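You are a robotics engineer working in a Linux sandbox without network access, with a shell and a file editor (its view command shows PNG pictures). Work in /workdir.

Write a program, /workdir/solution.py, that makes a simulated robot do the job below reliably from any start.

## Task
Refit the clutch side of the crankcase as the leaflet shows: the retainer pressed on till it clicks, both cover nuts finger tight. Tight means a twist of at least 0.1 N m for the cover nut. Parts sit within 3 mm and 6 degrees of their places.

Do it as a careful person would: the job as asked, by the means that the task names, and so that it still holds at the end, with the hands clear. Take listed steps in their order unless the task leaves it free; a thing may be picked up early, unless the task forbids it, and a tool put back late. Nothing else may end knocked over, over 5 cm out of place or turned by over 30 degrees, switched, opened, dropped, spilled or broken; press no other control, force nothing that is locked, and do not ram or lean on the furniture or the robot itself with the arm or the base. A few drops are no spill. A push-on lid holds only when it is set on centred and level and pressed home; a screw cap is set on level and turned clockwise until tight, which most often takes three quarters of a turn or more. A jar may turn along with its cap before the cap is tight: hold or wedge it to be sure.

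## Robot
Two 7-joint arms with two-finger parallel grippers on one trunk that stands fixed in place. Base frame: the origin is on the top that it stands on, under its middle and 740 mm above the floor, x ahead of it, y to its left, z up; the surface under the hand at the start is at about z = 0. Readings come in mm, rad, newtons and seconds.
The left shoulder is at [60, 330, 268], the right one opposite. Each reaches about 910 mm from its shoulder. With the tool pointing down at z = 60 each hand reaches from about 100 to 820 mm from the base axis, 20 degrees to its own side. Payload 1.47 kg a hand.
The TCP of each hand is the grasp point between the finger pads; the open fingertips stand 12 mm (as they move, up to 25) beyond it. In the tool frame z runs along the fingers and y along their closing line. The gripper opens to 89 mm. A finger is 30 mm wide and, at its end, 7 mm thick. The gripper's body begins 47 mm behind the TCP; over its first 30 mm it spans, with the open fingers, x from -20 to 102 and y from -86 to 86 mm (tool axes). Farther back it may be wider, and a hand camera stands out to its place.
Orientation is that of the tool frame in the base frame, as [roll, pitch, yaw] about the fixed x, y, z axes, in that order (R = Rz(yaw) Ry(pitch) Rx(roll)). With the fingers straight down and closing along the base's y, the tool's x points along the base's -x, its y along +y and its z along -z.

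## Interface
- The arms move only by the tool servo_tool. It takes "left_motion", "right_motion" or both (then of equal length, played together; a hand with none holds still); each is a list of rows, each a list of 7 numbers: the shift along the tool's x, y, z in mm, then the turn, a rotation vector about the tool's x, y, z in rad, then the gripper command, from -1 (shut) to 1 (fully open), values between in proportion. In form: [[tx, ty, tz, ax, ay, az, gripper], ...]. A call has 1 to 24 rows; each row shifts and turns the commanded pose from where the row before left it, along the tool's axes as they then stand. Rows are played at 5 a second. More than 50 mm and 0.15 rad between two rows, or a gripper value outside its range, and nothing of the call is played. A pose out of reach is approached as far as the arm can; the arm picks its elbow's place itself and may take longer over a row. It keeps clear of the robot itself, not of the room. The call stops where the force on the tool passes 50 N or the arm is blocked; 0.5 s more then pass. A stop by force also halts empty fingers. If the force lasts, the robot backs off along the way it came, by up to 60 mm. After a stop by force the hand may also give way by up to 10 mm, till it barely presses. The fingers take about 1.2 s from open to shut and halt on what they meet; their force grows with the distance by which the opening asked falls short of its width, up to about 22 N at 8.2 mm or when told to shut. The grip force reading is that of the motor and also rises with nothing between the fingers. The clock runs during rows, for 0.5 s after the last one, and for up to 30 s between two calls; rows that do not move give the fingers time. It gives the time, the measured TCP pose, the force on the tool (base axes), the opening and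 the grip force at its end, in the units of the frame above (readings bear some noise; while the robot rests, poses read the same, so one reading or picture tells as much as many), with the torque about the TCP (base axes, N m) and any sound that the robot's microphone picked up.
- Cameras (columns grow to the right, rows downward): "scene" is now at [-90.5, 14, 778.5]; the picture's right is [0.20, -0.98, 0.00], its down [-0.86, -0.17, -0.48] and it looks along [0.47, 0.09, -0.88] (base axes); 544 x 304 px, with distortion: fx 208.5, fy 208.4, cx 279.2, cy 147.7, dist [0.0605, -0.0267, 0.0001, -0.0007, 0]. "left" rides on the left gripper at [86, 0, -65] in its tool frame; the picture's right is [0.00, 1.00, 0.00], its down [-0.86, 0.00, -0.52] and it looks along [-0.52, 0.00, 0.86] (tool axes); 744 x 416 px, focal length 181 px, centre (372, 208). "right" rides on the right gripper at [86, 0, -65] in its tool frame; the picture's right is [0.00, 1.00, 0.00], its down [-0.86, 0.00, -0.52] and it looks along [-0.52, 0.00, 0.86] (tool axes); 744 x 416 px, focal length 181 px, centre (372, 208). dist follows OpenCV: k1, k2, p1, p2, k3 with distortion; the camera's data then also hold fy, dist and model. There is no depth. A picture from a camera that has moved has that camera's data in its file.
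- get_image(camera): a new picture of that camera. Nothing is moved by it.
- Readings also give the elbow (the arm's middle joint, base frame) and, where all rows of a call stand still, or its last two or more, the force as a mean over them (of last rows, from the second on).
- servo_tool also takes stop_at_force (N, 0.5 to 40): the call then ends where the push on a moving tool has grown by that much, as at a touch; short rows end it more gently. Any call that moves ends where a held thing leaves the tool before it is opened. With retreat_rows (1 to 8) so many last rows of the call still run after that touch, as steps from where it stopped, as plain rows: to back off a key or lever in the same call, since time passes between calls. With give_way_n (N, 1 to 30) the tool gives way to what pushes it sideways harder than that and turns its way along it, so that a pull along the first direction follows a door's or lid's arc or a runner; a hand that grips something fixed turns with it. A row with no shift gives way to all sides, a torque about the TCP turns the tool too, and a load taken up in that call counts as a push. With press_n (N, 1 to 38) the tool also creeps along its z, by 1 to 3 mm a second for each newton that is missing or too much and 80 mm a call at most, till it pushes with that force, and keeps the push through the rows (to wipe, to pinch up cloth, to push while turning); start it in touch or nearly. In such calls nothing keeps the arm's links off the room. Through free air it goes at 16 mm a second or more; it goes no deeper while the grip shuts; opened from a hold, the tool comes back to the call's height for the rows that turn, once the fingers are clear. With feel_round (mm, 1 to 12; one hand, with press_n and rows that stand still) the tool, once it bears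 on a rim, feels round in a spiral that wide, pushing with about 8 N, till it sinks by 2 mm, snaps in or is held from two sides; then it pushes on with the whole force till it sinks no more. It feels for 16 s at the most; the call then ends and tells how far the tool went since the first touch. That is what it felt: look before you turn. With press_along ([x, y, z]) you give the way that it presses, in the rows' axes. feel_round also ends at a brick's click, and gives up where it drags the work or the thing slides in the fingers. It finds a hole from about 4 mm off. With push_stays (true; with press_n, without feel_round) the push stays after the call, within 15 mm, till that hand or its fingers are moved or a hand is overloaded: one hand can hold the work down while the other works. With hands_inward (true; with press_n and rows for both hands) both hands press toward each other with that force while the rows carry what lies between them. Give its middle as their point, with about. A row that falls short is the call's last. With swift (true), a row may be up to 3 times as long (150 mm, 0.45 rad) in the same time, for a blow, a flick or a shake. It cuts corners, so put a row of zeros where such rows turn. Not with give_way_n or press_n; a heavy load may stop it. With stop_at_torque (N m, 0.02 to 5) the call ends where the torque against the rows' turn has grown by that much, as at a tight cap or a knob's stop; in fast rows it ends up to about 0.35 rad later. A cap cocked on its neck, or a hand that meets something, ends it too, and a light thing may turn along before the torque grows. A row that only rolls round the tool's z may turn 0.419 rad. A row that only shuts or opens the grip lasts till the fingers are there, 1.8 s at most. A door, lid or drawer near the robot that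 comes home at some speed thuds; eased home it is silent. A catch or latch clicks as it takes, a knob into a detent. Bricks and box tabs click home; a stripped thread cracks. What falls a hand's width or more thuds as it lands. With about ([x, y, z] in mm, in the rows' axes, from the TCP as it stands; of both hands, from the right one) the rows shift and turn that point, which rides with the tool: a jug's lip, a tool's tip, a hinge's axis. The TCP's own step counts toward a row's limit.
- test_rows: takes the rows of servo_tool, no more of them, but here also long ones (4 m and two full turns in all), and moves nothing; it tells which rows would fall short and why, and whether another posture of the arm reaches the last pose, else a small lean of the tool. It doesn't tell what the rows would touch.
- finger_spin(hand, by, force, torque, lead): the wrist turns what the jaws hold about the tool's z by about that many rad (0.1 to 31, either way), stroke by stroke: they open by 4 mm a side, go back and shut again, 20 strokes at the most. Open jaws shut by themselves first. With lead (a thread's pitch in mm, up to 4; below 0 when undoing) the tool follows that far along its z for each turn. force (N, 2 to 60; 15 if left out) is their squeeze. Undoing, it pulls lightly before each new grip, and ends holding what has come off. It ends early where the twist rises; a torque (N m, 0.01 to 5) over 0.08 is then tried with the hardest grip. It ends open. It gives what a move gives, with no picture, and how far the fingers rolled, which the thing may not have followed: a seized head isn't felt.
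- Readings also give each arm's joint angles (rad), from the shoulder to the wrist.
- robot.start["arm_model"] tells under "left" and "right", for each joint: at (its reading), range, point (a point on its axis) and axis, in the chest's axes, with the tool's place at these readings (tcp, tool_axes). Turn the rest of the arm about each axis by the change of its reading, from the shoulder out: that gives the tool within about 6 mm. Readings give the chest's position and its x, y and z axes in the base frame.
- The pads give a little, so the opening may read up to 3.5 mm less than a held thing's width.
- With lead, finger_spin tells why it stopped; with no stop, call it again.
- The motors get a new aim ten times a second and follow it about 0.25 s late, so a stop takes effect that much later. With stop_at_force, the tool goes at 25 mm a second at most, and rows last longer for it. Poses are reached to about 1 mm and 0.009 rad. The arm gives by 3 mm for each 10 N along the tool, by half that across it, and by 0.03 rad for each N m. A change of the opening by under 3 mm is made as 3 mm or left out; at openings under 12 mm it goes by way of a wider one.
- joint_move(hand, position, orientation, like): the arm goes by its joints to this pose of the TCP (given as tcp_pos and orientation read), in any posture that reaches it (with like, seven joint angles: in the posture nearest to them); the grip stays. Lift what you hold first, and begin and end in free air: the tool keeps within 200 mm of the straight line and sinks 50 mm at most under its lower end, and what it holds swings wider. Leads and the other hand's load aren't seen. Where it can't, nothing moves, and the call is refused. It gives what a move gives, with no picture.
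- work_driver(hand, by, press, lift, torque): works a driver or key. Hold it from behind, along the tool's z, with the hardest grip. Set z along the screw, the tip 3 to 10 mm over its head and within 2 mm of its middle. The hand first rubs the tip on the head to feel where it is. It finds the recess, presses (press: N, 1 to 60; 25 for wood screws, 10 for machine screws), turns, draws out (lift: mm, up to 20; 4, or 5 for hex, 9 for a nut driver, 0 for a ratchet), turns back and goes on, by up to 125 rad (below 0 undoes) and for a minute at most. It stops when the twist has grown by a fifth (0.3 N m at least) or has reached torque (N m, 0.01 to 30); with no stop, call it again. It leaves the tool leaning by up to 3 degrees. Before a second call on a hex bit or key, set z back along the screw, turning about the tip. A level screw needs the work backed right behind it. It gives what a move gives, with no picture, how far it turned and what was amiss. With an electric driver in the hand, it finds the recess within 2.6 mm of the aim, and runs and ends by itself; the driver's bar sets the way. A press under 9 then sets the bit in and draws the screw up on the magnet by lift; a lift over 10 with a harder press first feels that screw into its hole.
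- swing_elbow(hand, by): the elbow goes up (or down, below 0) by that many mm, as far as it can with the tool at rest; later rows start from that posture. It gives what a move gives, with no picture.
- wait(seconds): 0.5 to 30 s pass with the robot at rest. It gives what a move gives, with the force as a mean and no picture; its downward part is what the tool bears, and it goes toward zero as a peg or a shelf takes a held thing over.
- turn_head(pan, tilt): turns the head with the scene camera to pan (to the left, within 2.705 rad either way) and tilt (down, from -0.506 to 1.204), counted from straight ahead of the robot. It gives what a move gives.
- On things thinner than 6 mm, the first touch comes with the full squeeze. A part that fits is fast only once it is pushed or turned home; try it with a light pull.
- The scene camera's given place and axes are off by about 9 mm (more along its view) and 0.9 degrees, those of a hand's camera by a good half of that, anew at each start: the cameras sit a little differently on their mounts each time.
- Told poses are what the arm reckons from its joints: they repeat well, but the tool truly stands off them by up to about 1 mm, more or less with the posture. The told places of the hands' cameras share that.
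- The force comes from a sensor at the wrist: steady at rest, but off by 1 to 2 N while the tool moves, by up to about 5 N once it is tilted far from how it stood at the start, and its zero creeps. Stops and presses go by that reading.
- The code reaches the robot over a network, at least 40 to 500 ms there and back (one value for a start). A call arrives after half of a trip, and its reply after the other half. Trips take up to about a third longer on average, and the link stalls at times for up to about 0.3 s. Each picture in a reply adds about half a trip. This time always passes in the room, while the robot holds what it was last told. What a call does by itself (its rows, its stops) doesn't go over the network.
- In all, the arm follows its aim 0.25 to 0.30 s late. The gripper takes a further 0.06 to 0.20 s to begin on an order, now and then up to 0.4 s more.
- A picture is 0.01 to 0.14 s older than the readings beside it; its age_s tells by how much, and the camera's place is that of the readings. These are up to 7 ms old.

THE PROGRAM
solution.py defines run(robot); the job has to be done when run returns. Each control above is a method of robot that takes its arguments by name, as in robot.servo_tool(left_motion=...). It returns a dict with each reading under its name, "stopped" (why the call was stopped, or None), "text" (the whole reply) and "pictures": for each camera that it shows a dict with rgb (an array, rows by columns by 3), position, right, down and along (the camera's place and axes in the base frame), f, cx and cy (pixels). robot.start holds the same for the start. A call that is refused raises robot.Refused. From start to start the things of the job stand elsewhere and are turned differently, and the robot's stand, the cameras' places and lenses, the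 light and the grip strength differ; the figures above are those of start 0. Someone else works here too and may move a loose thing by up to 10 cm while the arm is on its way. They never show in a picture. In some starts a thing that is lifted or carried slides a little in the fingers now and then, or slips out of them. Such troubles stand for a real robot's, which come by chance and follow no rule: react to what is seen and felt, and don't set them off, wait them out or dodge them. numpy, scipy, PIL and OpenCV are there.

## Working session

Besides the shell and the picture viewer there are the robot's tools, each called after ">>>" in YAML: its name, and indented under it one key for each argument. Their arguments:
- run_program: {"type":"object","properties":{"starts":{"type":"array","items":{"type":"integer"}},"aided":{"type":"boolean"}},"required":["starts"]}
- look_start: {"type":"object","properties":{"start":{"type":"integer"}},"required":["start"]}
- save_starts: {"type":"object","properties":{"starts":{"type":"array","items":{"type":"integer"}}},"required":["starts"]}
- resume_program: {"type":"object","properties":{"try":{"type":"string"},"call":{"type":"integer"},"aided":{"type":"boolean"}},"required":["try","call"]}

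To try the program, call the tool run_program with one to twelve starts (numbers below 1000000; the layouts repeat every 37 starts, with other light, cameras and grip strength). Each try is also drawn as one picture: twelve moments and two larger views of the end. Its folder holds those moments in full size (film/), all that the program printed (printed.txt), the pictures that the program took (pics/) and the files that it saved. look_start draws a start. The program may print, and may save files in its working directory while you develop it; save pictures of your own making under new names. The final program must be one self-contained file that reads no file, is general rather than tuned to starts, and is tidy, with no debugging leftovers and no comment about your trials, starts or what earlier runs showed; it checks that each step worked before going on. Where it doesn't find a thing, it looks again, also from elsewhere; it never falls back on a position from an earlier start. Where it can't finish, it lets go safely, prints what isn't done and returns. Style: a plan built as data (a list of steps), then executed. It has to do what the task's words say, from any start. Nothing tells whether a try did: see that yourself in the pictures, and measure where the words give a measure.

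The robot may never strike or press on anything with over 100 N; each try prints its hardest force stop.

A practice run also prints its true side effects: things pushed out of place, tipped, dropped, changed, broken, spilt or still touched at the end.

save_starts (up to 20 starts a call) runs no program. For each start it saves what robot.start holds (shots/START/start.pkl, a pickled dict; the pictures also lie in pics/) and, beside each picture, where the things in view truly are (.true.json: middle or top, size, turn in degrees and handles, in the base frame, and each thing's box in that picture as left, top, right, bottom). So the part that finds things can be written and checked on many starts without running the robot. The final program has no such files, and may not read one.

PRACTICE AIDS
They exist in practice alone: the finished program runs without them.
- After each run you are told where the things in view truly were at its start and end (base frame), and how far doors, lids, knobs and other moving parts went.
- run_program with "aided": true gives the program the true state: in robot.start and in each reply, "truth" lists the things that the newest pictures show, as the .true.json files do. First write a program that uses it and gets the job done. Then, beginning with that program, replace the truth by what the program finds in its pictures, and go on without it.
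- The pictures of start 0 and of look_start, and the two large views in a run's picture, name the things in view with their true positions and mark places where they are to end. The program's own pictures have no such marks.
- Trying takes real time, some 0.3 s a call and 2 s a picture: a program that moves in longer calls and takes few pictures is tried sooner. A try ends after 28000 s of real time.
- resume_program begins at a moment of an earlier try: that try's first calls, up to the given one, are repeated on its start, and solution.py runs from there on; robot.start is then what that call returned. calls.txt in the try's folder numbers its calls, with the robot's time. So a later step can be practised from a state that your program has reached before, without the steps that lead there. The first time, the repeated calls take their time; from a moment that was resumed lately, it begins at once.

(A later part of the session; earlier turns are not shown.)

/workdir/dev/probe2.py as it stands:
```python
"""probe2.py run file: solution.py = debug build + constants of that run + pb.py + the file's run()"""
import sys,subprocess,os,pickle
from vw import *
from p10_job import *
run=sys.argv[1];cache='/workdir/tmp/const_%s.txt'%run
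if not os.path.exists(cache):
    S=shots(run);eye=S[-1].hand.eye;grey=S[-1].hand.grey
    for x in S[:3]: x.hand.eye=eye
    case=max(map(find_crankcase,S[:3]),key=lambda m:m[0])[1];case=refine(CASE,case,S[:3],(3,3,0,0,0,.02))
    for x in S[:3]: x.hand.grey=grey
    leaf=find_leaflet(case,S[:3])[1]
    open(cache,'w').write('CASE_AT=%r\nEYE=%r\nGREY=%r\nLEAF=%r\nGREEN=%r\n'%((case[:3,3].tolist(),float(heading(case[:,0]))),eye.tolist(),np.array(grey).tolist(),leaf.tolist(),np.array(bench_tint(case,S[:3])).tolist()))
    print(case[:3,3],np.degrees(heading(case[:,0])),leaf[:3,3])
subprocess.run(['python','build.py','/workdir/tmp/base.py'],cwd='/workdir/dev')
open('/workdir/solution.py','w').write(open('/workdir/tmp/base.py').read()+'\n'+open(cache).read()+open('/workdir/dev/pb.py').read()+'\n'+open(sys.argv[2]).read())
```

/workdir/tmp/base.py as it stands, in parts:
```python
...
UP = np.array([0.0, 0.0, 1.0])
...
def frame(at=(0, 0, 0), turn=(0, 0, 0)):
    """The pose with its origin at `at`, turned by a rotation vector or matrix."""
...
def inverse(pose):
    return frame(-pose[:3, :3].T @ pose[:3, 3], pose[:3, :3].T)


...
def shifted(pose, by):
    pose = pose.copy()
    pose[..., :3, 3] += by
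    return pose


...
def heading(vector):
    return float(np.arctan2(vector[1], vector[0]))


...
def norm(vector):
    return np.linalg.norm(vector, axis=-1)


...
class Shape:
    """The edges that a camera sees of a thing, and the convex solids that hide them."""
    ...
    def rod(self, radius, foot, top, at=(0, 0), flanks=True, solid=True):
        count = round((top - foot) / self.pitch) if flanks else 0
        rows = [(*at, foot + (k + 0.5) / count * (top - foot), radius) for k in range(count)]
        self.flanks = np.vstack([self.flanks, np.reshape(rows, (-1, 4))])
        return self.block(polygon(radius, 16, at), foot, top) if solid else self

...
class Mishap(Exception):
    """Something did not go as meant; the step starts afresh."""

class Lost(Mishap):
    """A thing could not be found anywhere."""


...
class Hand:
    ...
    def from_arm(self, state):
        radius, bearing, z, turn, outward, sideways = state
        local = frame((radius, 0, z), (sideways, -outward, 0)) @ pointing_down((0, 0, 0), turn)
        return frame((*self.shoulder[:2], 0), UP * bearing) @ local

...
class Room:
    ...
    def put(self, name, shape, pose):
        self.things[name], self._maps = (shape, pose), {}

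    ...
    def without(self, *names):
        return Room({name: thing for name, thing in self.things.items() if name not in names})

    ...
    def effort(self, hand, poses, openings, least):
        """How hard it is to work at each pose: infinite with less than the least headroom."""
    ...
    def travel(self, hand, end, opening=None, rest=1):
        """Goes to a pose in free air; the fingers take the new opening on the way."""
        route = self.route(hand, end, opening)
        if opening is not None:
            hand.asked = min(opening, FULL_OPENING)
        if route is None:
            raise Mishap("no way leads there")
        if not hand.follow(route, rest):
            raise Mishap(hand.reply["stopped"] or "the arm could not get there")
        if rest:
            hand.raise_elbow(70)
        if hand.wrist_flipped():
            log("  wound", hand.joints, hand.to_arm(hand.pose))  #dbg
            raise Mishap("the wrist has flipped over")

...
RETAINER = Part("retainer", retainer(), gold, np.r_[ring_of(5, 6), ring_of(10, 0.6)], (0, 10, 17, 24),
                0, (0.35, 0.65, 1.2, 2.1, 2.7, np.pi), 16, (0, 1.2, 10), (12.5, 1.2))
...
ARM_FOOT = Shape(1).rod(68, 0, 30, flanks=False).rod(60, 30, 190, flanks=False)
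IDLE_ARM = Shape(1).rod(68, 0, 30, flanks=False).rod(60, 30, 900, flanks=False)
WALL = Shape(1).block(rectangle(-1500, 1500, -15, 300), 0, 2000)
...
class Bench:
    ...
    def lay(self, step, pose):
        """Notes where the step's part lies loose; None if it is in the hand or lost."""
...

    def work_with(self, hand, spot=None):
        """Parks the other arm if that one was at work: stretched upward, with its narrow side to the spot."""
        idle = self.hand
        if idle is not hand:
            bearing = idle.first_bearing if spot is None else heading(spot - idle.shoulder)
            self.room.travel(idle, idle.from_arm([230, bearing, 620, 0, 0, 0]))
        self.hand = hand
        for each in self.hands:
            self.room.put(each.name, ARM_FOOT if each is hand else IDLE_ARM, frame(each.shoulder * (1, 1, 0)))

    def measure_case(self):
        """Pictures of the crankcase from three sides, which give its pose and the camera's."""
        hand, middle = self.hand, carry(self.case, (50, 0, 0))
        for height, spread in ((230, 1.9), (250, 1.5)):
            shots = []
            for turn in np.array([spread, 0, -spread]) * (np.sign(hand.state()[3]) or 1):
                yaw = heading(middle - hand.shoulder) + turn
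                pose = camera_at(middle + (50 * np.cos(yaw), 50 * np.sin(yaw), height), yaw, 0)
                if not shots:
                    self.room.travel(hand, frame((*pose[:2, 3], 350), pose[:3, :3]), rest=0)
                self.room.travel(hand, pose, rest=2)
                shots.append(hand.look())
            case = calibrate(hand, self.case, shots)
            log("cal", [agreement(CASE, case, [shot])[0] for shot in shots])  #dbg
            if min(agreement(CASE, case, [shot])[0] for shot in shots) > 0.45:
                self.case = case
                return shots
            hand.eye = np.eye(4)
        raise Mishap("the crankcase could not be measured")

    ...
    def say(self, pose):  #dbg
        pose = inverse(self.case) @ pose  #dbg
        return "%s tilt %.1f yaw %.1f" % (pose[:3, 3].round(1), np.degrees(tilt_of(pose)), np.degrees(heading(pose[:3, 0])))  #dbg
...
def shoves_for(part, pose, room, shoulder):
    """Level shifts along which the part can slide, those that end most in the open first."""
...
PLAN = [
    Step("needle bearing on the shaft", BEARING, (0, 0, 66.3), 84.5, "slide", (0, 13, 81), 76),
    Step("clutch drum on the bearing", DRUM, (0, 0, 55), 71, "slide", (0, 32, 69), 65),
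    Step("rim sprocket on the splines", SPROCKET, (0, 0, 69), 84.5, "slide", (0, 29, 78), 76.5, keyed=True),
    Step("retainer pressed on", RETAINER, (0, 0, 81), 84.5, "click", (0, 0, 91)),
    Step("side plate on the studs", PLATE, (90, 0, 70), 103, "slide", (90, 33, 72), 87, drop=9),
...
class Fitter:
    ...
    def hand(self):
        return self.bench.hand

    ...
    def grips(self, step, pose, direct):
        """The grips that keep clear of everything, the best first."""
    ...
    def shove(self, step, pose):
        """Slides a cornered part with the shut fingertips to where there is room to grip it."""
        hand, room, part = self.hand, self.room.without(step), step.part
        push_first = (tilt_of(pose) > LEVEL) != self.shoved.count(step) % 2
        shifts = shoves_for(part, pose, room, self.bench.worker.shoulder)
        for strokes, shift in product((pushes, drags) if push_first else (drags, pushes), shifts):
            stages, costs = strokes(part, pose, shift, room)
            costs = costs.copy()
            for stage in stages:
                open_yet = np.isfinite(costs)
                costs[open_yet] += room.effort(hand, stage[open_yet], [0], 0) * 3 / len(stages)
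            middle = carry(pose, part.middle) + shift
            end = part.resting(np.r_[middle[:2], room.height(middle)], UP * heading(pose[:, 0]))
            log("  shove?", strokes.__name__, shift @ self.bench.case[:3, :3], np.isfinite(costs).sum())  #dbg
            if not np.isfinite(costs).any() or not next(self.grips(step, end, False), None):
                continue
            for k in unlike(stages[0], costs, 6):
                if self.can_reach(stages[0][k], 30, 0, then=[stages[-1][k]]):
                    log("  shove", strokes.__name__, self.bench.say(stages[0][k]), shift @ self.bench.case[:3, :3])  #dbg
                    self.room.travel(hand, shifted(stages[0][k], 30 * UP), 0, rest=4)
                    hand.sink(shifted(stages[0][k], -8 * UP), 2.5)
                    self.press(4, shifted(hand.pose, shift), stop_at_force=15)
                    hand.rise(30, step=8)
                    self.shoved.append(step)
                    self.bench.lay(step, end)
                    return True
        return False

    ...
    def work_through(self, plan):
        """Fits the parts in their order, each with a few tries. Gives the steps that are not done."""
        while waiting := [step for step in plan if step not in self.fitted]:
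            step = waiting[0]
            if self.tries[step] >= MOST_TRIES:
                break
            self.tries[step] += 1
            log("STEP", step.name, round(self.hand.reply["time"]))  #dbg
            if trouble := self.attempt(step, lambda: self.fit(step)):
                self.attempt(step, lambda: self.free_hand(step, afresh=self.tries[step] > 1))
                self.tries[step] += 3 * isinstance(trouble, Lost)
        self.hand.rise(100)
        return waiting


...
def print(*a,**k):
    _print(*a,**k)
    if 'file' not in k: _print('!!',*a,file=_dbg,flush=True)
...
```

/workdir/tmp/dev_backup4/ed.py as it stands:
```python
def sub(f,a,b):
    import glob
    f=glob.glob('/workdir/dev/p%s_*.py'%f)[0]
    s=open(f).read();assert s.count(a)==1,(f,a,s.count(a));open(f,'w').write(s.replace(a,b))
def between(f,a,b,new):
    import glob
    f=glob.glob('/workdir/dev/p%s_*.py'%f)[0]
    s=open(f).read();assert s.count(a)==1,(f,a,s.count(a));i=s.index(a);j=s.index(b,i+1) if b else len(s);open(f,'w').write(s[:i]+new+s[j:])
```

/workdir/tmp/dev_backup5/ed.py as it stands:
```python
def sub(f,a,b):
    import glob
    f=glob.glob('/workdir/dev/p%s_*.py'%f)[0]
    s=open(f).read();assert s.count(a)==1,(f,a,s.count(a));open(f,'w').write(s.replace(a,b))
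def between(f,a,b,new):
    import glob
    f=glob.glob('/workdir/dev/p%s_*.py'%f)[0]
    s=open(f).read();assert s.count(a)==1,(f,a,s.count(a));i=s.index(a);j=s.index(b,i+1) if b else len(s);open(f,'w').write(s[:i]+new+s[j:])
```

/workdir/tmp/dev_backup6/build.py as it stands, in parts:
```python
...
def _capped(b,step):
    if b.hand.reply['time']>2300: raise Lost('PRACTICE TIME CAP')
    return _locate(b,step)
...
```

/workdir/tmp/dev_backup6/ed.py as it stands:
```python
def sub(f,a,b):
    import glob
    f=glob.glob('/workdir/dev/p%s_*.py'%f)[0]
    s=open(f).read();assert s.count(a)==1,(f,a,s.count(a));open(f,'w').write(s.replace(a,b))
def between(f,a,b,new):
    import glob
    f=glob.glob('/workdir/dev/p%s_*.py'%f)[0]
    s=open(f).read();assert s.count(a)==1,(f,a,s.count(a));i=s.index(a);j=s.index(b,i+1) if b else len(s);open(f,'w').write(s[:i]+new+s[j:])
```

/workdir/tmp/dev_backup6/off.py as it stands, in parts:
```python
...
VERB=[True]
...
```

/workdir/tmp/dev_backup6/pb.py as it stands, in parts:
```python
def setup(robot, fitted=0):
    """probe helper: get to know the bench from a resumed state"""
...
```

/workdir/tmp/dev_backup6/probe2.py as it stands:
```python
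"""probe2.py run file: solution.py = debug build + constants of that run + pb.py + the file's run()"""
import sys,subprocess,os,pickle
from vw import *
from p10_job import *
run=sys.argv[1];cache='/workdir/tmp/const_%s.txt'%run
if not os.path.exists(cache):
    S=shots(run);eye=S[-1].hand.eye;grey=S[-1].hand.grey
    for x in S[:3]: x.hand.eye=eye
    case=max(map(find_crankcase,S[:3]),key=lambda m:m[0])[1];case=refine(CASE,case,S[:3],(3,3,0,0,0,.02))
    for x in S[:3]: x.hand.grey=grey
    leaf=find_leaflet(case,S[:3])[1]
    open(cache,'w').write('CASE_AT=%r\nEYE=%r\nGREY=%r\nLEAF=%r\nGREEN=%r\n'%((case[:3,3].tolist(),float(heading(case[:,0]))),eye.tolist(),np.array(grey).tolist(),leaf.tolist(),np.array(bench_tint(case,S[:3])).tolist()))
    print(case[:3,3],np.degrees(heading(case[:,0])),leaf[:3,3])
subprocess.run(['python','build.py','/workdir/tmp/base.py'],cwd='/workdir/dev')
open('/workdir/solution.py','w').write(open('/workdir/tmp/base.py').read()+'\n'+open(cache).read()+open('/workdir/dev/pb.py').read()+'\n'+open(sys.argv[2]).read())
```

```bash
cd /workdir/dev; export OMP_NUM_THREADS=1; cat > t_34.py <<'E'
from off import *
exec(open('../tmp/const_051_start219.txt').read())
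exec(open('pb.py').read())
class R2(Rob):
    def wait(s,**k): return {}
r=R2(34);b,f=setup(r,3);step=PLAN[3];part=RETAINER
pose=b.case@frame((15.5,-71.2,7.1),(np.radians(36),0,0))
b.lay(step,pose);VERB[0]=False
for h,o in ((b.helper,b.worker),(b.worker,b.helper)):
  b.hand=h
  for rad in (60,68) if h is b.helper else (60,):
    b.room.put(o.name,Shape(1).rod(68,0,30,flanks=False).rod(rad,30,900,flanks=False),frame(o.shoulder*(1,1,0)))
    b.room.put(h.name,ARM_FOOT,frame(h.shoulder*(1,1,0)))
    room=b.room.without(step)
    print('==',h.name,rad)
    for g in f.grips(step,pose,False):
        t=pose@inverse(g.held);print('  grip',b.say(t),g.held[:3,3],g.opening,'ax %.0f'%norm((t[:3,3]-247*t[:3,2]-b.worker.shoulder)[:2]))
    for strokes,shift in product((pushes,drags),shoves_for(part,pose,room,b.worker.shoulder)):
        stages,costs=strokes(part,pose,shift,room);costs=costs.copy();n=[np.isfinite(costs).sum()]
        for stage in stages:
            oy=np.isfinite(costs);costs[oy]+=room.effort(h,stage[oy],[0],0)*3/len(stages);n.append(np.isfinite(costs).sum())
        k=costs.argmin();t=stages[0][k]
        print(strokes.__name__,(shift@b.case[:3,:3]).round(),np.array(n),*((b.say(t),'cost %.1f'%costs[k],'ax %.0f'%norm((t[:3,3]-247*t[:3,2]-b.worker.shoulder)[:2]),(inverse(b.case)@t)[:3,2]) if n[-1] else ()))
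E
time python t_34.py | cut -c1-170
```

```text
== right 60
  grip [ 15.5 -85.2  35.7] tilt 178.4 yaw 90.0 [13.16  0.   29.02] 30.0 ax 110
  grip [ 15.5 -85.2  36.7] tilt 178.4 yaw 90.0 [13.16 -0.   30.02] 30.0 ax 110
  grip [ 15.5 -85.2  37.7] tilt 178.4 yaw 90.0 [13.16 -0.   31.02] 30.0 ax 110
pushes [111. -46.   0.] [0 0 0 0 0 0 0]
pushes [ 74. -30.   0.] [0 0 0 0 0 0 0]
pushes [-120.   -0.    0.] [527  35  19  15   7   7   4] [ 46.  -79.   39.7] tilt 180.0 yaw -179.9 cost 2.8 ax 135 [ 0.  0. -1.]
pushes [80.  0.  0.] [946  36  30  21  18  14  11] [-15.  -79.1  39.7] tilt 180.0 yaw -179.9 cost 2.0 ax 116 [ 0.  0. -1.]
pushes [120.   0.   0.] [555  14  14  14  10  10  10] [-15.  -79.1  39.7] tilt 180.0 yaw -179.9 cost 2.3 ax 116 [ 0.  0. -1.]
pushes [ 85. -85.   0.] [0 0 0 0 0 0 0]
pushes [ 42. -17.   0.] [0 0 0 0 0 0 0]
pushes [ 32. -32.   0.] [0 0 0 0 0 0 0]
pushes [ 57. -56.   0.] [0 0 0 0 0 0 0]
pushes [45.  0.  0.] [986  40  37  28  28  25  22] [-15.  -79.1  39.7] tilt 180.0 yaw -179.9 cost 2.0 ax 116 [ 0.  0. -1.]
pushes [25.  0.  0.] [986  40  37  37  37  28  28] [-15.  -79.1  39.7] tilt 180.0 yaw -179.9 cost 2.0 ax 116 [ 0.  0. -1.]
pushes [ 23. -10.   0.] [0 0 0 0 0 0 0]
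pushes [ 18. -18.   0.] [0 0 0 0 0 0 0]
pushes [-80.  -0.   0.] [875  63  37  22  19  16  10] [ 46.  -79.   39.7] tilt 180.0 yaw -179.9 cost 2.0 ax 135 [ 0.  0. -1.]
pushes [-25.  -0.   0.] [894  63  52  45  38  34  26] [ 46.  -79.   39.7] tilt 180.0 yaw -179.9 cost 2.0 ax 135 [ 0.  0. -1.]
pushes [-45.  -0.   0.] [875  63  45  37  26  22  22] [ 46.  -79.   39.7] tilt 180.0 yaw -179.9 cost 2.0 ax 135 [ 0.  0. -1.]
pushes [-23. -10.   0.] [0 0 0 0 0 0 0]
drags [111. -46.   0.] [2160   42   21   19] [ 15.5 -74.   39.6] tilt 180.0 yaw -179.9 cost 1.2 ax 127 [ 0.  0. -1.]
drags [ 74. -30.   0.] [2160   42   19   15] [ 15.5 -74.   39.6] tilt 180.0 yaw -179.9 cost 1.2 ax 127 [ 0.  0. -1.]
drags [-120.   -0.    0.] [2160   42   19    8] [ 17.5 -85.   40.5] tilt 168.5 yaw 110.1 cost 1.9 ax 154 [-0.19 -0.07 -0.98]
drags [80.  0.  0.] [2160   42   22    5] [ 17.5 -85.   40.5] tilt 168.5 yaw -69.9 cost 2.2 ax 154 [-0.19 -0.07 -0.98]
drags [120.   0.   0.] [2160   42    5    3] [ 17.5 -85.   40.5] tilt 168.5 yaw -69.9 cost 2.2 ax 154 [-0.19 -0.07 -0.98]
drags [ 85. -85.   0.] [2160   42    8    6] [ 17.5 -85.   40.5] tilt 168.5 yaw 110.1 cost 1.6 ax 154 [-0.19 -0.07 -0.98]
drags [ 42. -17.   0.] [2160   42   24   19] [ 15.5 -74.   39.6] tilt 180.0 yaw -179.9 cost 1.2 ax 127 [ 0.  0. -1.]
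drags [ 32. -32.   0.] [2160   42   12    5] [ 23.9 -81.1  39.6] tilt 180.0 yaw 140.1 cost 2.0 ax 123 [ 0.  0. -1.]
drags [ 57. -56.   0.] [2160   42    9    1] [ 20.3 -82.9  42.8] tilt 154.5 yaw -79.9 cost 3.9 ax 217 [-0.35 -0.25 -0.9 ]
drags [45.  0.  0.] [2160   42   27   18] [ 17.5 -85.   40.5] tilt 168.5 yaw -69.9 cost 2.2 ax 154 [-0.19 -0.07 -0.98]
drags [25.  0.  0.] [2160   42   33   27] [ 17.4 -84.9  39.6] tilt 180.0 yaw 100.1 cost 1.0 ax 117 [ 0.  0. -1.]
drags [ 23. -10.   0.] [2160   42   32   22] [ 15.5 -74.   39.6] tilt 180.0 yaw -179.9 cost 1.2 ax 127 [ 0.  0. -1.]
drags [ 18. -18.   0.] [2160   42   19   11] [ 25.8 -77.8  39.6] tilt 180.0 yaw 160.1 cost 1.9 ax 127 [ 0.  0. -1.]
drags [-80.  -0.   0.] [2160   42   20   12] [ 17.4 -84.9  39.6] tilt 180.0 yaw 100.1 cost 1.4 ax 117 [ 0.  0. -1.]
drags [-25.  -0.   0.] [2160   42   36   27] [ 17.4 -84.9  39.6] tilt 180.0 yaw 100.1 cost 1.0 ax 117 [ 0.  0. -1.]
drags [-45.  -0.   0.] [2160   42   25   18] [ 17.4 -84.9  39.6] tilt 180.0 yaw 100.1 cost 1.0 ax 117 [ 0.  0. -1.]
drags [-23. -10.   0.] [2160   42   20    5] [ 13.6 -85.   40.5] tilt 168.5 yaw 90.1 cost 1.7 ax 140 [-0.2  -0.   -0.98]
== right 68
  grip [ 15.5 -80.1  34.7] tilt 178.4 yaw 90.0 [ 8.16 -0.   27.88] 39.0 ax 115
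  grip [ 15.5 -80.2  35.7] tilt 178.4 yaw 90.0 [ 8.16 -0.   28.88] 39.0 ax 115
  grip [ 15.5 -81.3  38.1] tilt 173.0 yaw 90.0 [13.82 -0.   29.5 ] 30.0 ax 149
pushes [111. -46.   0.] [0 0 0 0 0 0 0]
pushes [ 74. -30.   0.] [0 0 0 0 0 0 0]
pushes [-120.   -0.    0.] [527  27   5   0   0   0   0]
pushes [80.  0.  0.] [946  15  12   3   3   0   0]
pushes [120.   0.   0.] [555   3   3   3   0   0   0]
pushes [ 85. -85.   0.] [0 0 0 0 0 0 0]
pushes [ 42. -17.   0.] [0 0 0 0 0 0 0]
pushes [ 32. -32.   0.] [0 0 0 0 0 0 0]
pushes [ 57. -56.   0.] [0 0 0 0 0 0 0]
pushes [45.  0.  0.] [986  15  12   9   9   3   3] [-12.  -79.1  33.7] tilt 180.0 yaw 90.1 cost 2.8 ax 116 [ 0.  0. -1.]
pushes [25.  0.  0.] [986  15  12  12  12   9   9] [-12.  -79.1  33.7] tilt 180.0 yaw 90.1 cost 2.2 ax 116 [ 0.  0. -1.]
pushes [ 23. -10.   0.] [0 0 0 0 0 0 0]
pushes [ 18. -18.   0.] [0 0 0 0 0 0 0]
pushes [-80.  -0.   0.] [875  41  18   7   3   0   0]
pushes [-25.  -0.   0.] [894  41  35  26  18  14  11] [ 46.1 -78.2  43. ] tilt 168.5 yaw 170.1 cost 3.3 ax 127 [ 0.2  -0.03 -0.98]
pushes [-45.  -0.   0.] [875  41  28  18  11   7   3] [ 43.  -79.   33.7] tilt 180.0 yaw 90.1 cost 3.4 ax 134 [ 0.  0. -1.]
pushes [-23. -10.   0.] [0 0 0 0 0 0 0]
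drags [111. -46.   0.] [2160   19    5    5] [ 26.3 -75.9  39.6] tilt 180.0 yaw 170.1 cost 1.9 ax 129 [ 0.  0. -1.]
drags [ 74. -30.   0.] [2160   19    5    4] [ 26.3 -75.9  39.6] tilt 180.0 yaw 170.1 cost 1.9 ax 129 [ 0.  0. -1.]
drags [-120.   -0.    0.] [2160   19    4    2] [ 20.6 -84.3  40.4] tilt 157.1 yaw 100.1 cost 3.9 ax 189 [-0.38 -0.07 -0.92]
drags [80.  0.  0.] [2160   19    8    3] [ 20.3 -82.9  42.8] tilt 154.5 yaw -79.9 cost 3.7 ax 217 [-0.35 -0.25 -0.9 ]
drags [120.   0.   0.] [2160   19    2    1] [ 20.3 -82.9  42.8] tilt 154.5 yaw -79.9 cost 4.0 ax 217 [-0.35 -0.25 -0.9 ]
drags [ 85. -85.   0.] [2160   19    4    2] [ 20.3 -82.9  42.8] tilt 154.5 yaw -79.9 cost 4.3 ax 217 [-0.35 -0.25 -0.9 ]
drags [ 42. -17.   0.] [2160   19    5    5] [ 26.3 -75.9  39.6] tilt 180.0 yaw 170.1 cost 1.9 ax 129 [ 0.  0. -1.]
drags [ 32. -32.   0.] [2160   19    6    3] [ 20.3 -82.9  42.8] tilt 154.5 yaw -79.9 cost 3.5 ax 217 [-0.35 -0.25 -0.9 ]
drags [ 57. -56.   0.] [2160   19    2    1] [ 20.3 -82.9  42.8] tilt 154.5 yaw -79.9 cost 3.9 ax 217 [-0.35 -0.25 -0.9 ]
drags [45.  0.  0.] [2160   19    7    6] [ 25.8 -77.8  39.6] tilt 180.0 yaw 160.1 cost 3.1 ax 127 [ 0.  0. -1.]
drags [25.  0.  0.] [2160   19   12    7] [ 15.5 -85.   39.6] tilt 180.0 yaw 90.1 cost 2.2 ax 117 [ 0.  0. -1.]
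drags [ 23. -10.   0.] [2160   19   11    4] [ 25.8 -77.8  39.6] tilt 180.0 yaw 160.1 cost 1.9 ax 127 [ 0.  0. -1.]
drags [ 18. -18.   0.] [2160   19    7    5] [ 20.3 -82.9  42.8] tilt 154.5 yaw -79.9 cost 3.3 ax 217 [-0.35 -0.25 -0.9 ]
drags [-80.  -0.   0.] [2160   19    4    2] [ 20.6 -84.3  40.4] tilt 157.1 yaw 100.1 cost 4.0 ax 189 [-0.38 -0.07 -0.92]
drags [-25.  -0.   0.] [2160   19   13    6] [ 13.6 -85.   40.5] tilt 168.5 yaw 90.1 cost 1.7 ax 140 [-0.2  -0.   -0.98]
drags [-45.  -0.   0.] [2160   19    7    3] [ 20.6 -84.3  40.4] tilt 157.1 yaw 100.1 cost 4.2 ax 189 [-0.38 -0.07 -0.92]
drags [-23. -10.   0.] [2160   19    3    0]
== left 60
pushes [111. -46.   0.] [0 0 0 0 0 0 0]
pushes [ 74. -30.   0.] [0 0 0 0 0 0 0]
pushes [-120.   -0.    0.] [527  84  39   8   0   0   0]
pushes [80.  0.  0.] [946   7   1   0   0   0   0]
pushes [120.   0.   0.] [555   3   0   0   0   0   0]
pushes [ 85. -85.   0.] [0 0 0 0 0 0 0]
pushes [ 42. -17.   0.] [0 0 0 0 0 0 0]
pushes [ 32. -32.   0.] [0 0 0 0 0 0 0]
pushes [ 57. -56.   0.] [0 0 0 0 0 0 0]
pushes [45.  0.  0.] [986   7   5   1   0   0   0]
pushes [25.  0.  0.] [986   7   7   5   1   1   0]
pushes [ 23. -10.   0.] [0 0 0 0 0 0 0]
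pushes [ 18. -18.   0.] [0 0 0 0 0 0 0]
pushes [-80.  -0.   0.] [875  93  57  30   8   0   0]
pushes [-25.  -0.   0.] [894  99  86  74  66  54  44] [ 55.8 -87.2  34. ] tilt 122.0 yaw 160.1 cost 4.9 ax 256 [-0.71  0.47 -0.53]
pushes [-45.  -0.   0.] [875  93  71  55  36  21  10] [ 57.2 -79.8  36.2] tilt 133.1 yaw 170.1 cost 6.6 ax 247 [-0.66  0.32 -0.68]
pushes [-23. -10.   0.] [0 0 0 0 0 0 0]
drags [111. -46.   0.] [2160    6    2    2] [ 20.3 -82.9  42.8] tilt 154.5 yaw -79.9 cost 4.1 ax 217 [-0.35 -0.25 -0.9 ]
drags [ 74. -30.   0.] [2160    6    3    2] [ 20.3 -82.9  42.8] tilt 154.5 yaw -79.9 cost 4.4 ax 217 [-0.35 -0.25 -0.9 ]
drags [-120.   -0.    0.] [2160    6    0    0]
drags [80.  0.  0.] [2160    6    3    2] [ 20.3 -82.9  42.8] tilt 154.5 yaw -79.9 cost 4.2 ax 217 [-0.35 -0.25 -0.9 ]
drags [120.   0.   0.] [2160    6    2    2] [ 20.3 -82.9  42.8] tilt 154.5 yaw -79.9 cost 3.9 ax 217 [-0.35 -0.25 -0.9 ]
drags [ 85. -85.   0.] [2160    6    4    4] [ 20.3 -82.9  42.8] tilt 154.5 yaw -79.9 cost 4.6 ax 217 [-0.35 -0.25 -0.9 ]
drags [ 42. -17.   0.] [2160    6    3    3] [ 20.3 -82.9  42.8] tilt 154.5 yaw -79.9 cost 4.8 ax 217 [-0.35 -0.25 -0.9 ]
drags [ 32. -32.   0.] [2160    6    4    4] [ 20.3 -82.9  42.8] tilt 154.5 yaw -79.9 cost 5.2 ax 217 [-0.35 -0.25 -0.9 ]
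drags [ 57. -56.   0.] [2160    6    4    3] [ 20.3 -82.9  42.8] tilt 154.5 yaw -79.9 cost 5.0 ax 217 [-0.35 -0.25 -0.9 ]
drags [45.  0.  0.] [2160    6    3    3] [ 20.3 -82.9  42.8] tilt 154.5 yaw -79.9 cost 4.5 ax 217 [-0.35 -0.25 -0.9 ]
drags [25.  0.  0.] [2160    6    4    3] [ 20.3 -82.9  42.8] tilt 154.5 yaw -79.9 cost 4.9 ax 217 [-0.35 -0.25 -0.9 ]
drags [ 23. -10.   0.] [2160    6    4    3] [ 22.7 -85.6  41.3] tilt 122.0 yaw 130.1 cost 4.1 ax 217 [-0.68  0.5  -0.53]
drags [ 18. -18.   0.] [2160    6    4    4] [ 22.7 -85.6  41.3] tilt 122.0 yaw 130.1 cost 4.1 ax 217 [-0.68  0.5  -0.53]
drags [-80.  -0.   0.] [2160    6    0    0]
drags [-25.  -0.   0.] [2160    6    3    0]
drags [-45.  -0.   0.] [2160    6    0    0]
drags [-23. -10.   0.] [2160    6    1    0]
real	0m44.213s
user	0m37.084s
sys	0m1.088s
```

```bash
cd /workdir/dev; export OMP_NUM_THREADS=1; python - <<'E'
from ed import *
between(8,"    def work_with(","    def measure_case(",'''    def work_with(self, hand, spot=None):
        """Parks the other arm if that one was at work: stretched upward, with its narrow side to the spot.
        An arm rises and sinks close to its own shoulder, since it has to pass under the parked hand."""
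        idle = self.hand
        for height in (300, 620) if idle is not hand else ():
            bearing = idle.first_bearing if spot is None else heading(spot - idle.shoulder)
            self.room.travel(idle, idle.from_arm([230, bearing, height, 0, 0, 0]))
        self.hand = hand
        for each in self.hands:
            self.room.put(each.name, ARM_FOOT if each is hand else IDLE_ARM, frame(each.shoulder * (1, 1, 0)))
        if idle is not hand:
            self.room.travel(hand, shifted(hand.pose, (300 - hand.pose[2, 3]) * UP))

''')
sub(8,"IDLE_ARM = Shape(1).rod(68, 0, 30, flanks=False).rod(60, 30, 900, flanks=False)","IDLE_ARM = Shape(1).rod(66, 0, 900, flanks=False)")
sub(4,'''class Lost(Mishap):
    """A thing could not be found anywhere."""''','''class Setback(Mishap):
    """A mishap that is not to be risked often: a thing is nowhere to be found, or the hand has met something."""''')
sub(8,"raise Lost(","raise Setback(")
sub(10,"isinstance(trouble, Lost)","isinstance(trouble, Setback)")
sub(5,'''            raise Mishap(hand.reply["stopped"] or "the arm could not get there")''','''            reason = hand.reply["stopped"] or "the arm could not get there"
            raise Setback(reason) if "force" in reason else Mishap(reason)''')
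E
sed -i "s/raise Lost('PRACTICE/raise Setback('PRACTICE/; s/>2300/>2600/" build.py
echo 'def run(robot): go_on(robot, 3, 4, (16,-72,7))' > ../tmp/pr8.py;  python probe2.py 051_start219 ../tmp/pr8.py; cat ../tmp/calreg.txt | awk '{print $1,$2,$3,$4,$5,$(NF-1)}' | tr '\n' '|'
```

```text
2142 lines
38 0.66 [0.74, 0.73, 0.69] 0.00|40 0.75 [0.69, 0.67, 0.64] 0.01|42 0.66 [0.74, 0.72, 0.71] 0.00|44 0.69 [0.72, 0.7, 0.7] 0.00|47 0.7 [0.72, 0.67, 0.68] 0.01|59 0.6 [0.73, 0.73, 0.7] 0.03|63 0.66 [0.72, 0.7, 0.72] 0.01|71 0.61 [0.7, 0.72, 0.67] 0.01|57 0.77 [0.7, 0.73, 0.71] 0.00|64 0.69 [0.68, 0.7, 0.67] 0.01|108 0.67 [0.65, 0.69, 0.67] 0.01|39 0.72 [0.73, 0.67, 0.65] 0.00|41 0.66 [0.69, 0.69, 0.66] 0.01|43 0.71 [0.73, 0.7, 0.69] 0.00|46 0.63 [0.72, 0.71, 0.69] 0.00|54 0.66 [0.75, 0.71, 0.68] 0.01|94 0.79 [0.68, 0.73, 0.71] 0.01|145 0.73 [0.67, 0.69, 0.66] 0.00|248 0.64 [0.71, 0.69, 0.69] 0.00|45 0.68 [0.73, 0.67, 0.65] 0.01|48 0.63 [0.68, 0.71, 0.69] 0.01|50 0.71 [0.7, 0.71, 0.69] 0.00|66 0.63 [0.68, 0.67, 0.68] 0.01|72 0.68 [0.67, 0.69, 0.68] 0.01|91 0.65 [0.67, 0.67, 0.67] 0.02|182 0.73 [0.71, 0.74, 0.7] 0.00|37 0.7 [0.71, 0.64, 0.66] 0.03|49 0.66 [0.7, 0.71, 0.7] 0.00|51 0.68 [0.7, 0.67, 0.65] 0.05|52 0.71 [0.65, 0.72, 0.66] 0.06|55 0.66 [0.73, 0.68, 0.71] 0.00|56 0.66 [0.71, 0.73, 0.7] 0.01|58 0.6 [0.71, 0.69, 0.68] 0.00|60 0.65 [0.7, 0.74, 0.72] 0.02|61 0.62 [0.69, 0.69, 0.67] 0.00|62 0.68 [0.68, 0.7, 0.68] 0.00|65 0.71 [0.71, 0.7, 0.68] 0.00|67 0.64 [0.74, 0.71, 0.67] 0.01|68 0.71 [0.73, 0.7, 0.71] 0.02|69 0.69 [0.73, 0.72, 0.7] 0.10|70 0.65 [0.72, 0.72, 0.69] 0.01|101 0.68 [0.68, 0.7, 0.69] 0.03|73 0.71 [0.73, 0.72, 0.68] 0.02|75 0.67 [0.74, 0.72, 0.7] 0.01|76 0.71 [0.71, 0.7, 0.65] 0.00|78 0.7 [0.72, 0.69, 0.66] 0.00|79 0.64 [0.72, 0.72, 0.71] 0.04|80 0.71 [0.73, 0.7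, 0.67] 0.02|83 0.65 [0.73, 0.68, 0.69] 0.04|74 0.73 [0.69, 0.7, 0.7] 0.01|81 0.62 [0.66, 0.66, 0.65] 0.00|82 0.69 [0.72, 0.65, 0.67] 0.00|84 0.68 [0.67, 0.67, 0.64] 0.01|85 0.68 [0.74, 0.72, 0.72] 0.01|86 0.71 [0.74, 0.72, 0.69] 0.00|88 0.65 [0.7, 0.66, 0.65] 0.01|89 0.68 [0.69, 0.65, 0.66] 0.01|100026 0.7 [0.71, 0.71, 0.69] 0.01|114 0.12 [0.0, 0.0, 0.0] 74.21|118 0.66 [0.71, 0.67, 0.7] 0.01|131 0.69 [0.72, 0.73, 0.71] 0.00|133 0.64 [0.72, 0.7, 0.67] 0.02|144 0.68 [0.71, 0.74, 0.69] 0.00|147 0.68 [0.64, 0.64, 0.63] 37.88|219 0.73 [0.68, 0.73, 0.7] 0.02|
```

>>> resume_program:
  try: "051_start219"
  call: 168

```text
start 219: the program ran to its end; ended at 1377 s after 482 calls; force stops 0; side effects: none; picture: runs/055_start219/film.png
truly, at the start (base frame, mm): needle bearing middle [259.0, 421.0, 7.0], turned 144.0 degrees; clutch drum middle [308.0, 501.0, 19.0], turned 44.0 degrees; rim sprocket middle [389.0, 570.0, 4.0], turned -109.0 degrees; steel side plate middle [149.0, 40.0, 23.0], turned -82.0 degrees; sprocket cover middle [457.0, -63.0, 18.0], turned 111.0 degrees; push-on retainer middle [179.0, 290.0, 11.0], turned 106.0 degrees; cover nut middle [208.0, 157.0, 14.0], turned 23.0 degrees; clutch leaflet middle [576.0, 379.0, 133.0], turned -75.0 degrees; square parts board middle [218.0, 552.0, 8.0], turned -107.0 degrees; narrow parts board middle [155.0, -4.0, 11.0], turned -82.0 degrees
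truly, at the end (base frame, mm): clutch drum middle [254.0, 305.0, 68.0], turned 30.0 degrees; rim sprocket middle [254.0, 305.0, 73.0], turned -151.0 degrees; steel side plate middle [149.0, 40.0, 23.0], turned -82.0 degrees; sprocket cover middle [457.0, -63.0, 18.0], turned 111.0 degrees; push-on retainer middle [253.0, 305.0, 86.0], turned 69.0 degrees; cover nut middle [208.0, 157.0, 14.0], turned 23.0 degrees; cover nut middle [62.0, 226.0, 6.0], turned 160.0 degrees; square parts board middle [217.0, 552.0, 8.0], turned -107.0 degrees; clutch leaflet middle [576.0, 379.0, 133.0], turned -75.0 degrees; narrow parts board middle [155.0, -4.0, 11.0], turned -82.0 degrees
retainer pressed on: no grip on it is in reach
retainer pressed on: no grip on it is in reach
retainer pressed on: no grip on it is in reach
[] 1377
```

```bash
cd /workdir/dev; grep -v "raise\|comb\|grip?" ../runs/055_start219/debug.txt | sed -e 's/ hand would fall short: row//; s/the arm would meet//; s/rad; .*//' | cut -c1-190 | head -90
```

```text
seen cover on the studs [400.7 218.5   2. ] tilt 0.5 yaw -158.4
seen side plate on the studs [ 264.2 -104.    21.6] tilt 1.3 yaw 7.7
seen retainer pressed on [ 16.  -71.4   7.3] tilt 34.4 yaw 90.1
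seen first cover nut tight [  78.9 -190.7   -0.2] tilt 0.0 yaw 122.8
seen second cover nut tight [300.5 -82.6  16.4] tilt 50.4 yaw 115.4
STEP retainer pressed on 349
  inspect retainer 0.62 0.66 [ 15.1 -71.2   6.2] tilt 33.7 yaw 86.7
  test_rows [126.95  -0.53 167.86   1.6    0.01  -0.3 ] [ 1.15 -0.51  0.37  3.01 -0.19  1.11  2.64] left 7, 8, 9, 10, 11 (row 7:  the robot's body; short by 6.0 mm and 0.105 
  test_rows [126.94  -0.18 167.86   1.6    0.01  -0.3 ] [ 1.15 -0.51  0.37  3.01 -0.19  1.11  2.64] left 7, 8, 9, 10, 11, 12, 13, 14 (row 7:  the robot's body; short by 3.0 mm and 0.017 
  test_rows [135.94  -0.52 164.94   1.94   0.11  -0.28] [ 1.15 -0.51  0.37  3.01 -0.19  1.11  2.64] left 11, 12, 13, 14 (row 11:  the robot's body; short by 5.0 mm and 0.07 
  inspect retainer 0.62 0.6 [ 15.5 -71.3   7.5] tilt 36.7 yaw 93.0
  test_rows [630.04   1.39  35.07  -1.42   0.01  -0.04] [ 0.78 -0.89  0.06  2.53  0.04  1.5  -2.32] right 22, 23, 24 (row 22:  the other arm; short by 14.0 mm and 0.07 
  test_rows [630.04   1.39  36.06  -1.42   0.01  -0.04] [ 0.78 -0.89  0.06  2.53  0.04  1.5  -2.32] right 22, 23, 24 (row 22:  the other arm; short by 14.0 mm and 0.07 
  test_rows [629.85   1.39  38.37  -1.42  -0.02   0.11] [ 0.78 -0.89  0.06  2.53  0.04  1.5  -2.32] right 23, 24 (row 23:  the robot's body; short by 4.0 mm and 0.0 
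  test_rows [632.56   1.39  39.15  -1.22  -0.19   0.06] [ 0.78 -0.89  0.06  2.53  0.04  1.5  -2.32] right 22, 23, 24 (row 22:  the other arm; short by 7.0 mm and 0.035 
  shove? pushes [110.97 -45.68   0.  ] 0
  shove? pushes [ 73.98 -30.45   0.  ] 0
  shove? pushes [80.    0.18  0.  ] 0
  shove? pushes [-120.     -0.26    0.  ] 1
  test_rows [714.53   1.4   39.32   0.17   0.2    0.03] [ 0.78 -0.89  0.06  2.53  0.04  1.5  -2.32] right 22 (row 22:  the robot's body; short by 106.0 mm and 0.0 
  shove? pushes [120.     0.26   0.  ] 0
  shove? pushes [ 85.04 -84.67   0.  ] 0
  shove? pushes [ 41.61 -17.13   0.  ] 0
  shove? pushes [ 31.89 -31.75   0.  ] 0
  shove? pushes [ 56.69 -56.44   0.  ] 0
  shove? pushes [45.   0.1  0. ] 6
  shove? pushes [25.    0.05  0.  ] 12
  shove? pushes [23.12 -9.52  0.  ] 0
  shove? pushes [ 17.72 -17.64   0.  ] 0
  shove? pushes [-80.    -0.18   0.  ] 3
  shove? pushes [-25.    -0.05   0.  ] 23
  shove? pushes [-45.   -0.1   0. ] 4
  shove? pushes [-23.08  -9.62   0.  ] 0
  shove? drags [110.97 -45.68   0.  ] 9
  test_rows [508.05   1.44  42.57   2.22  -0.12   0.16] [ 0.78 -0.89  0.06  2.53  0.04  1.5  -2.32] right 19, 20, 21, 22 (row 19:  the robot's body; short by 17.0 mm and 0.017 
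  test_rows [508.05   1.44  42.57  -0.92  -0.12   0.16] [ 0.78 -0.89  0.06  2.53  0.04  1.5  -2.32] right 21, 22, 23, 24 (row 21:  the robot's body; short by 9.0 mm and 0.035 
  test_rows [516.45   1.45  40.98  -1.62   0.2   -0.01] [ 0.78 -0.89  0.06  2.53  0.04  1.5  -2.32] right 21, 22, 23 (row 21:  the other arm; short by 9.0 mm and 0.052 
  test_rows [508.08   1.44  43.33   1.83   0.33   0.3 ] [ 0.78 -0.89  0.06  2.53  0.04  1.5  -2.32] right 22 (row 22:  the robot's body; short by 105.0 mm and 0.0 
  shove? drags [ 73.98 -30.45   0.  ] 8
  test_rows [546.77   1.42  42.57   2.24  -0.12   0.16] [ 0.78 -0.89  0.06  2.53  0.04  1.5  -2.32] right 19, 20, 21, 22 (row 19:  the robot's body; short by 17.0 mm and 0.017 
  test_rows [546.79   1.42  43.33   1.85   0.32   0.31] [ 0.78 -0.89  0.06  2.53  0.04  1.5  -2.32] right 22 (row 22:  the robot's body; short by 65.0 mm and 0.0 
  test_rows [544.82   1.42  40.86   2.07   0.35   0.19] [ 0.78 -0.89  0.06  2.53  0.04  1.5  -2.32] right 21, 22, 23 (row 21:  the robot's body; short by 14.0 mm and 0.0 
  shove? drags [80.    0.18  0.  ] 5
  shove? drags [-120.     -0.26    0.  ] 3
  test_rows [742.66   1.42  40.86  -1.25   0.38   0.13] [ 0.78 -0.89  0.06  2.53  0.04  1.5  -2.32] right 24 (row 24:  the robot's body; short by 86.0 mm and 0.0 
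  shove? drags [120.     0.26   0.  ] 2
  shove? drags [ 85.04 -84.67   0.  ] 2
  test_rows [530.54   1.52  43.33   1.75   0.35   0.27] [ 0.78 -0.89  0.06  2.53  0.04  1.5  -2.32] right 22 (row 22:  the robot's body; short by 114.0 mm and 0.0 
  test_rows [538.92   1.52  43.45  -1.72   0.22   0.17] [ 0.78 -0.89  0.06  2.53  0.04  1.5  -2.32] right 24 (row 24:  the robot's body; short by 92.0 mm and 0.0 
  shove? drags [ 41.61 -17.13   0.  ] 6
  test_rows [580.8    1.41  43.33   1.87   0.32   0.31] [ 0.78 -0.89  0.06  2.53  0.04  1.5  -2.32] right 22 (row 22:  the robot's body; short by 29.0 mm and 0.0 
  test_rows [578.83   1.41  40.86   2.08   0.35   0.2 ] [ 0.78 -0.89  0.06  2.53  0.04  1.5  -2.32] right 21, 22 (row 21:  the robot's body; short by 14.0 mm and 0.0 
  shove? drags [ 31.89 -31.75   0.  ] 5
  test_rows [588.29   1.44  43.33   1.84   0.33   0.3 ] [ 0.78 -0.89  0.06  2.53  0.04  1.5  -2.32] right 22 (row 22:  the robot's body; short by 38.0 mm and 0.0 
  test_rows [586.32   1.44  40.86   2.05   0.35   0.19] [ 0.78 -0.89  0.06  2.53  0.04  1.5  -2.32] right 21, 22, 23 (row 21:  the robot's body; short by 14.0 mm and 0.0 
  test_rows [586.32   1.44  40.86  -1.09   0.35   0.19] [ 0.78 -0.89  0.06  2.53  0.04  1.5  -2.32] right 22, 23, 24 (row 22:  the robot's body; short by 14.0 mm and 0.0 
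  shove? drags [ 56.69 -56.44   0.  ] 3
  test_rows [560.83   1.47  43.33   1.8    0.34   0.29] [ 0.78 -0.89  0.06  2.53  0.04  1.5  -2.32] right 22 (row 22:  the robot's body; short by 74.0 mm and 0.0 
  test_rows [558.87   1.47  40.86   2.02   0.36   0.17] [ 0.78 -0.89  0.06  2.53  0.04  1.5  -2.32] right 21, 22, 23 (row 21:  the robot's body; short by 14.0 mm and 0.0 
  test_rows [558.87   1.47  40.86  -1.12   0.36   0.17] [ 0.78 -0.89  0.06  2.53  0.04  1.5  -2.32] right 22, 23, 24 (row 22:  the robot's body; short by 14.0 mm and 0.0 
  shove? drags [45.   0.1  0. ] 10
  shove? drags [25.    0.05  0.  ] 12
  shove? drags [23.12 -9.52  0.  ] 7
  test_rows [600.29   1.4   43.33   1.87   0.32   0.31] [ 0.78 -0.89  0.06  2.53  0.04  1.5  -2.32] right 22 (row 22:  the robot's body; short by 9.0 mm and 0.0 
  test_rows [598.32   1.4   40.86   2.09   0.35   0.2 ] [ 0.78 -0.89  0.06  2.53  0.04  1.5  -2.32] right 21, 22 (row 21:  the robot's body; short by 14.0 mm and 0.0 
  test_rows [598.32   1.4   40.86  -1.05   0.35   0.2 ] [ 0.78 -0.89  0.06  2.53  0.04  1.5  -2.32] right 22, 23, 24 (row 22:  the robot's body; short by 14.0 mm and 0.0 
  shove? drags [ 17.72 -17.64   0.  ] 7
  test_rows [604.33   1.42  43.33   1.86   0.32   0.31] [ 0.78 -0.89  0.06  2.53  0.04  1.5  -2.32] right 22 (row 22:  the robot's body; short by 18.0 mm and 0.0 
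  test_rows [602.36   1.42  40.86   2.08   0.35   0.19] [ 0.78 -0.89  0.06  2.53  0.04  1.5  -2.32] right 21, 22, 23 (row 21:  the robot's body; short by 14.0 mm and 0.0 
  test_rows [602.36   1.42  40.86  -1.07   0.35   0.19] [ 0.78 -0.89  0.06  2.53  0.04  1.5  -2.32] right 22, 23, 24 (row 22:  the robot's body; short by 14.0 mm and 0.0 
  test_rows [610.9    1.42  43.45  -1.44   0.17   0.23] [ 0.78 -0.89  0.06  2.53  0.04  1.5  -2.32] right 24 (row 24:  the robot's body; short by 11.0 mm and 0.0 
  shove? drags [-80.    -0.18   0.  ] 4
  shove? drags [-25.    -0.05   0.  ] 11
  shove? drags [-45.   -0.1   0. ] 7
  shove? drags [-23.08  -9.62   0.  ] 0
  shove? pushes [110.97 -45.68   0.  ] 0
  shove? pushes [ 73.98 -30.45   0.  ] 0
  shove? pushes [80.    0.18  0.  ] 0
  shove? pushes [-120.     -0.26    0.  ] 0
  shove? pushes [120.     0.26   0.  ] 0
  shove? pushes [ 85.04 -84.67   0.  ] 0
  shove? pushes [ 41.61 -17.13   0.  ] 0
  shove? pushes [ 31.89 -31.75   0.  ] 0
  shove? pushes [ 56.69 -56.44   0.  ] 0
  shove? pushes [45.   0.1  0. ] 0
  shove? pushes [25.    0.05  0.  ] 0
  shove? pushes [23.12 -9.52  0.  ] 0
  shove? pushes [ 17.72 -17.64   0.  ] 0
  shove? pushes [-80.    -0.18   0.  ] 0
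  shove? pushes [-25.    -0.05   0.  ] 45
```

```bash
cd /workdir/dev; grep -v "raise\|comb\|grip?\|shove?\|test_rows\|bad post\|no route" ../runs/055_start219/debug.txt | cut -c1-170 | sed -n '6,$p'; nproc; uptime; ps aux --sort=-%cpu | head -5 | cut -c1-200
```

```text
STEP retainer pressed on 349
  inspect retainer 0.62 0.66 [ 15.1 -71.2   6.2] tilt 33.7 yaw 86.7
  inspect retainer 0.62 0.6 [ 15.5 -71.3   7.5] tilt 36.7 yaw 93.0
!! retainer pressed on: no grip on it is in reach
STEP retainer pressed on 545
  inspect retainer 0.61 0.65 [ 15.7 -71.1   7.6] tilt 37.7 yaw 98.2
  inspect retainer 0.62 0.6 [ 15.6 -71.4   7.7] tilt 36.4 yaw 94.0
!! retainer pressed on: no grip on it is in reach
  unwound [ 0.12 -0.17  0.01  1.55  0.    1.76 -0.  ]
STEP retainer pressed on 711
  inspect retainer 0.63 0.67 [ 15.  -71.1   5.9] tilt 37.3 yaw 89.7
  inspect retainer 0.62 0.58 [ 15.4 -71.5   7.6] tilt 37.3 yaw 89.3
!! retainer pressed on: no grip on it is in reach
  unwound [ 0.13 -0.17 -0.    1.55 -0.    1.76  0.  ]
STEP retainer pressed on 879
  inspect retainer 0.62 0.66 [ 15.2 -71.2   6.8] tilt 36.0 yaw 92.3
  inspect retainer 0.62 0.6 [ 15.6 -71.3   7.7] tilt 37.6 yaw 92.2
  shove drags [ 20.3 -83.2  43.5] tilt 154.5 yaw -79.9 [23.12 -9.52  0.  ]
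  press 4 {'stop_at_force': 15} [ 43.8 -91.5  32.2] tilt 154.5 yaw -79.6 None []
  inspect retainer 0.31 0.35 [ 28.1 -74.9  23.4] tilt 44.5 yaw 78.1
  inspect retainer 0.11 0.0 [ 28.1 -76.5  24.1] tilt 43.7 yaw 95.7
  inspect retainer 0.67 0.71 [ 17.9 -72.4   5.5] tilt 32.7 yaw 94.3
  inspect retainer 0.67 0.64 [ 17.8 -72.7   6.1] tilt 33.6 yaw 99.2
  shove drags [ 19.1 -85.   41.8] tilt 163.8 yaw -69.9 [110.97 -45.68   0.  ]
  press 4 {'stop_at_force': 15} [ 130.6 -132.4   27. ] tilt 163.8 yaw -69.7 None []
  inspect retainer 0.03 0.03 [ 136.5 -121.7   -0.1] tilt 0.0 yaw 90.1
  inspect retainer 0.68 0.72 [ 20.2 -73.2   5.3] tilt 32.9 yaw 97.3
  inspect retainer 0.68 0.66 [ 19.9 -73.6   6.3] tilt 32.2 yaw 94.3
  shove drags [ 21.3 -85.9  41.9] tilt 163.8 yaw -69.9 [110.97 -45.68   0.  ]
  press 4 {'stop_at_force': 15} [ 133.  -131.8   26.9] tilt 163.9 yaw -69.7 None []
  inspect retainer 0.03 0.03 [ 136.8 -125.3   -0. ] tilt 0.0 yaw 90.2
  inspect retainer 0.63 0.67 [ 21.7 -73.9   4.9] tilt 31.1 yaw 99.1
  inspect retainer 0.68 0.69 [ 21.7 -74.3   5.6] tilt 30.1 yaw 97.1
  shut 16.8 [ 0.19 -0.03  0.07] [-0.4 -1.5 -0.1]
  held [ 8.12 -0.   30.92]
  set down [ 51.4 132.5  -0.5] tilt 0.3 yaw 67.2 stopped in row 13 (right hand): the force on the tool changed by as much as was asked; the commanded pose now lies on the
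  inspect retainer 0.73 0.73 [ 51.7 132.8   0.2] tilt 0.0 yaw 92.8
  inspect retainer 0.66 0.52 [ 51.7 132.7  -0.4] tilt 0.0 yaw 90.7
  again [-0.18  0.43  0.  ] 0.73
  shut 16.8 [0.31 0.08 0.14] [ 1.  -0.1  0. ]
  again [-0.15 -0.18  0.  ] 0.5
  held [-0.25  0.03 28.1 ]
  hover slid [ 0.12 -0.   -0.  ] [0. 0. 0.] 0.56 case [0.01 0.1  0.  ] 0.69 open 16.8
  lowered [ 0.4  0.1 81.9] tilt 0.1 yaw 90.0 True
  press 16 {} [ 0.4  0.4 79.7] tilt 0.2 yaw 90.1 None ['heard: snap']
  check [-0.1 -0.1 81. ] tilt 0.0 yaw -0.1 0.55 proud -0.8 0.0
!! [] 1377
2
 21:37:10 up 15:33,  0 users,  load average: 0.09, 0.20, 0.36
USER       PID %CPU %MEM    VSZ   RSS TTY      STAT START   TIME COMMAND
root      7071  0.7  0.0      0     0 ?        I    11:55   4:12 [kdamond.0]
root         1  0.5  0.3  67584 14404 ?        S<Ll 06:04   4:55 /process_api --firecracker-init --addr 0.0.0.0:2024 --max-ws-buffer-size 32768 --block-local-connections --log-vsock-port 5002 --contro
root     12686  0.0  0.0      0     0 ?        I    21:36   0:00 [kworker/0:1-events]
```

```bash
cd /workdir/dev; export OMP_NUM_THREADS=1; python - <<'E'
from ed import *
sub(10,'''            if not np.isfinite(costs).any() or not next(self.grips(step, end, False), None):''',
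'''            if not np.isfinite(costs).any() or self.tries[step] < 2 and not next(self.grips(step, end, False), None):''')
sub(10,'''"""Slides a cornered part with the shut fingertips to where there is room to grip it."""''','''"""Slides a cornered part with the shut fingertips to where there is room to grip it;
        after a failed try, to anywhere more in the open."""''')
E
echo '
def run(robot):
    global MOST_TRIES
    MOST_TRIES = 3
    go_on(robot, 3, 4, (16,-72,7))' > ../tmp/pr8.py;  python probe2.py 051_start219 ../tmp/pr8.py
```

```text
2143 lines
```

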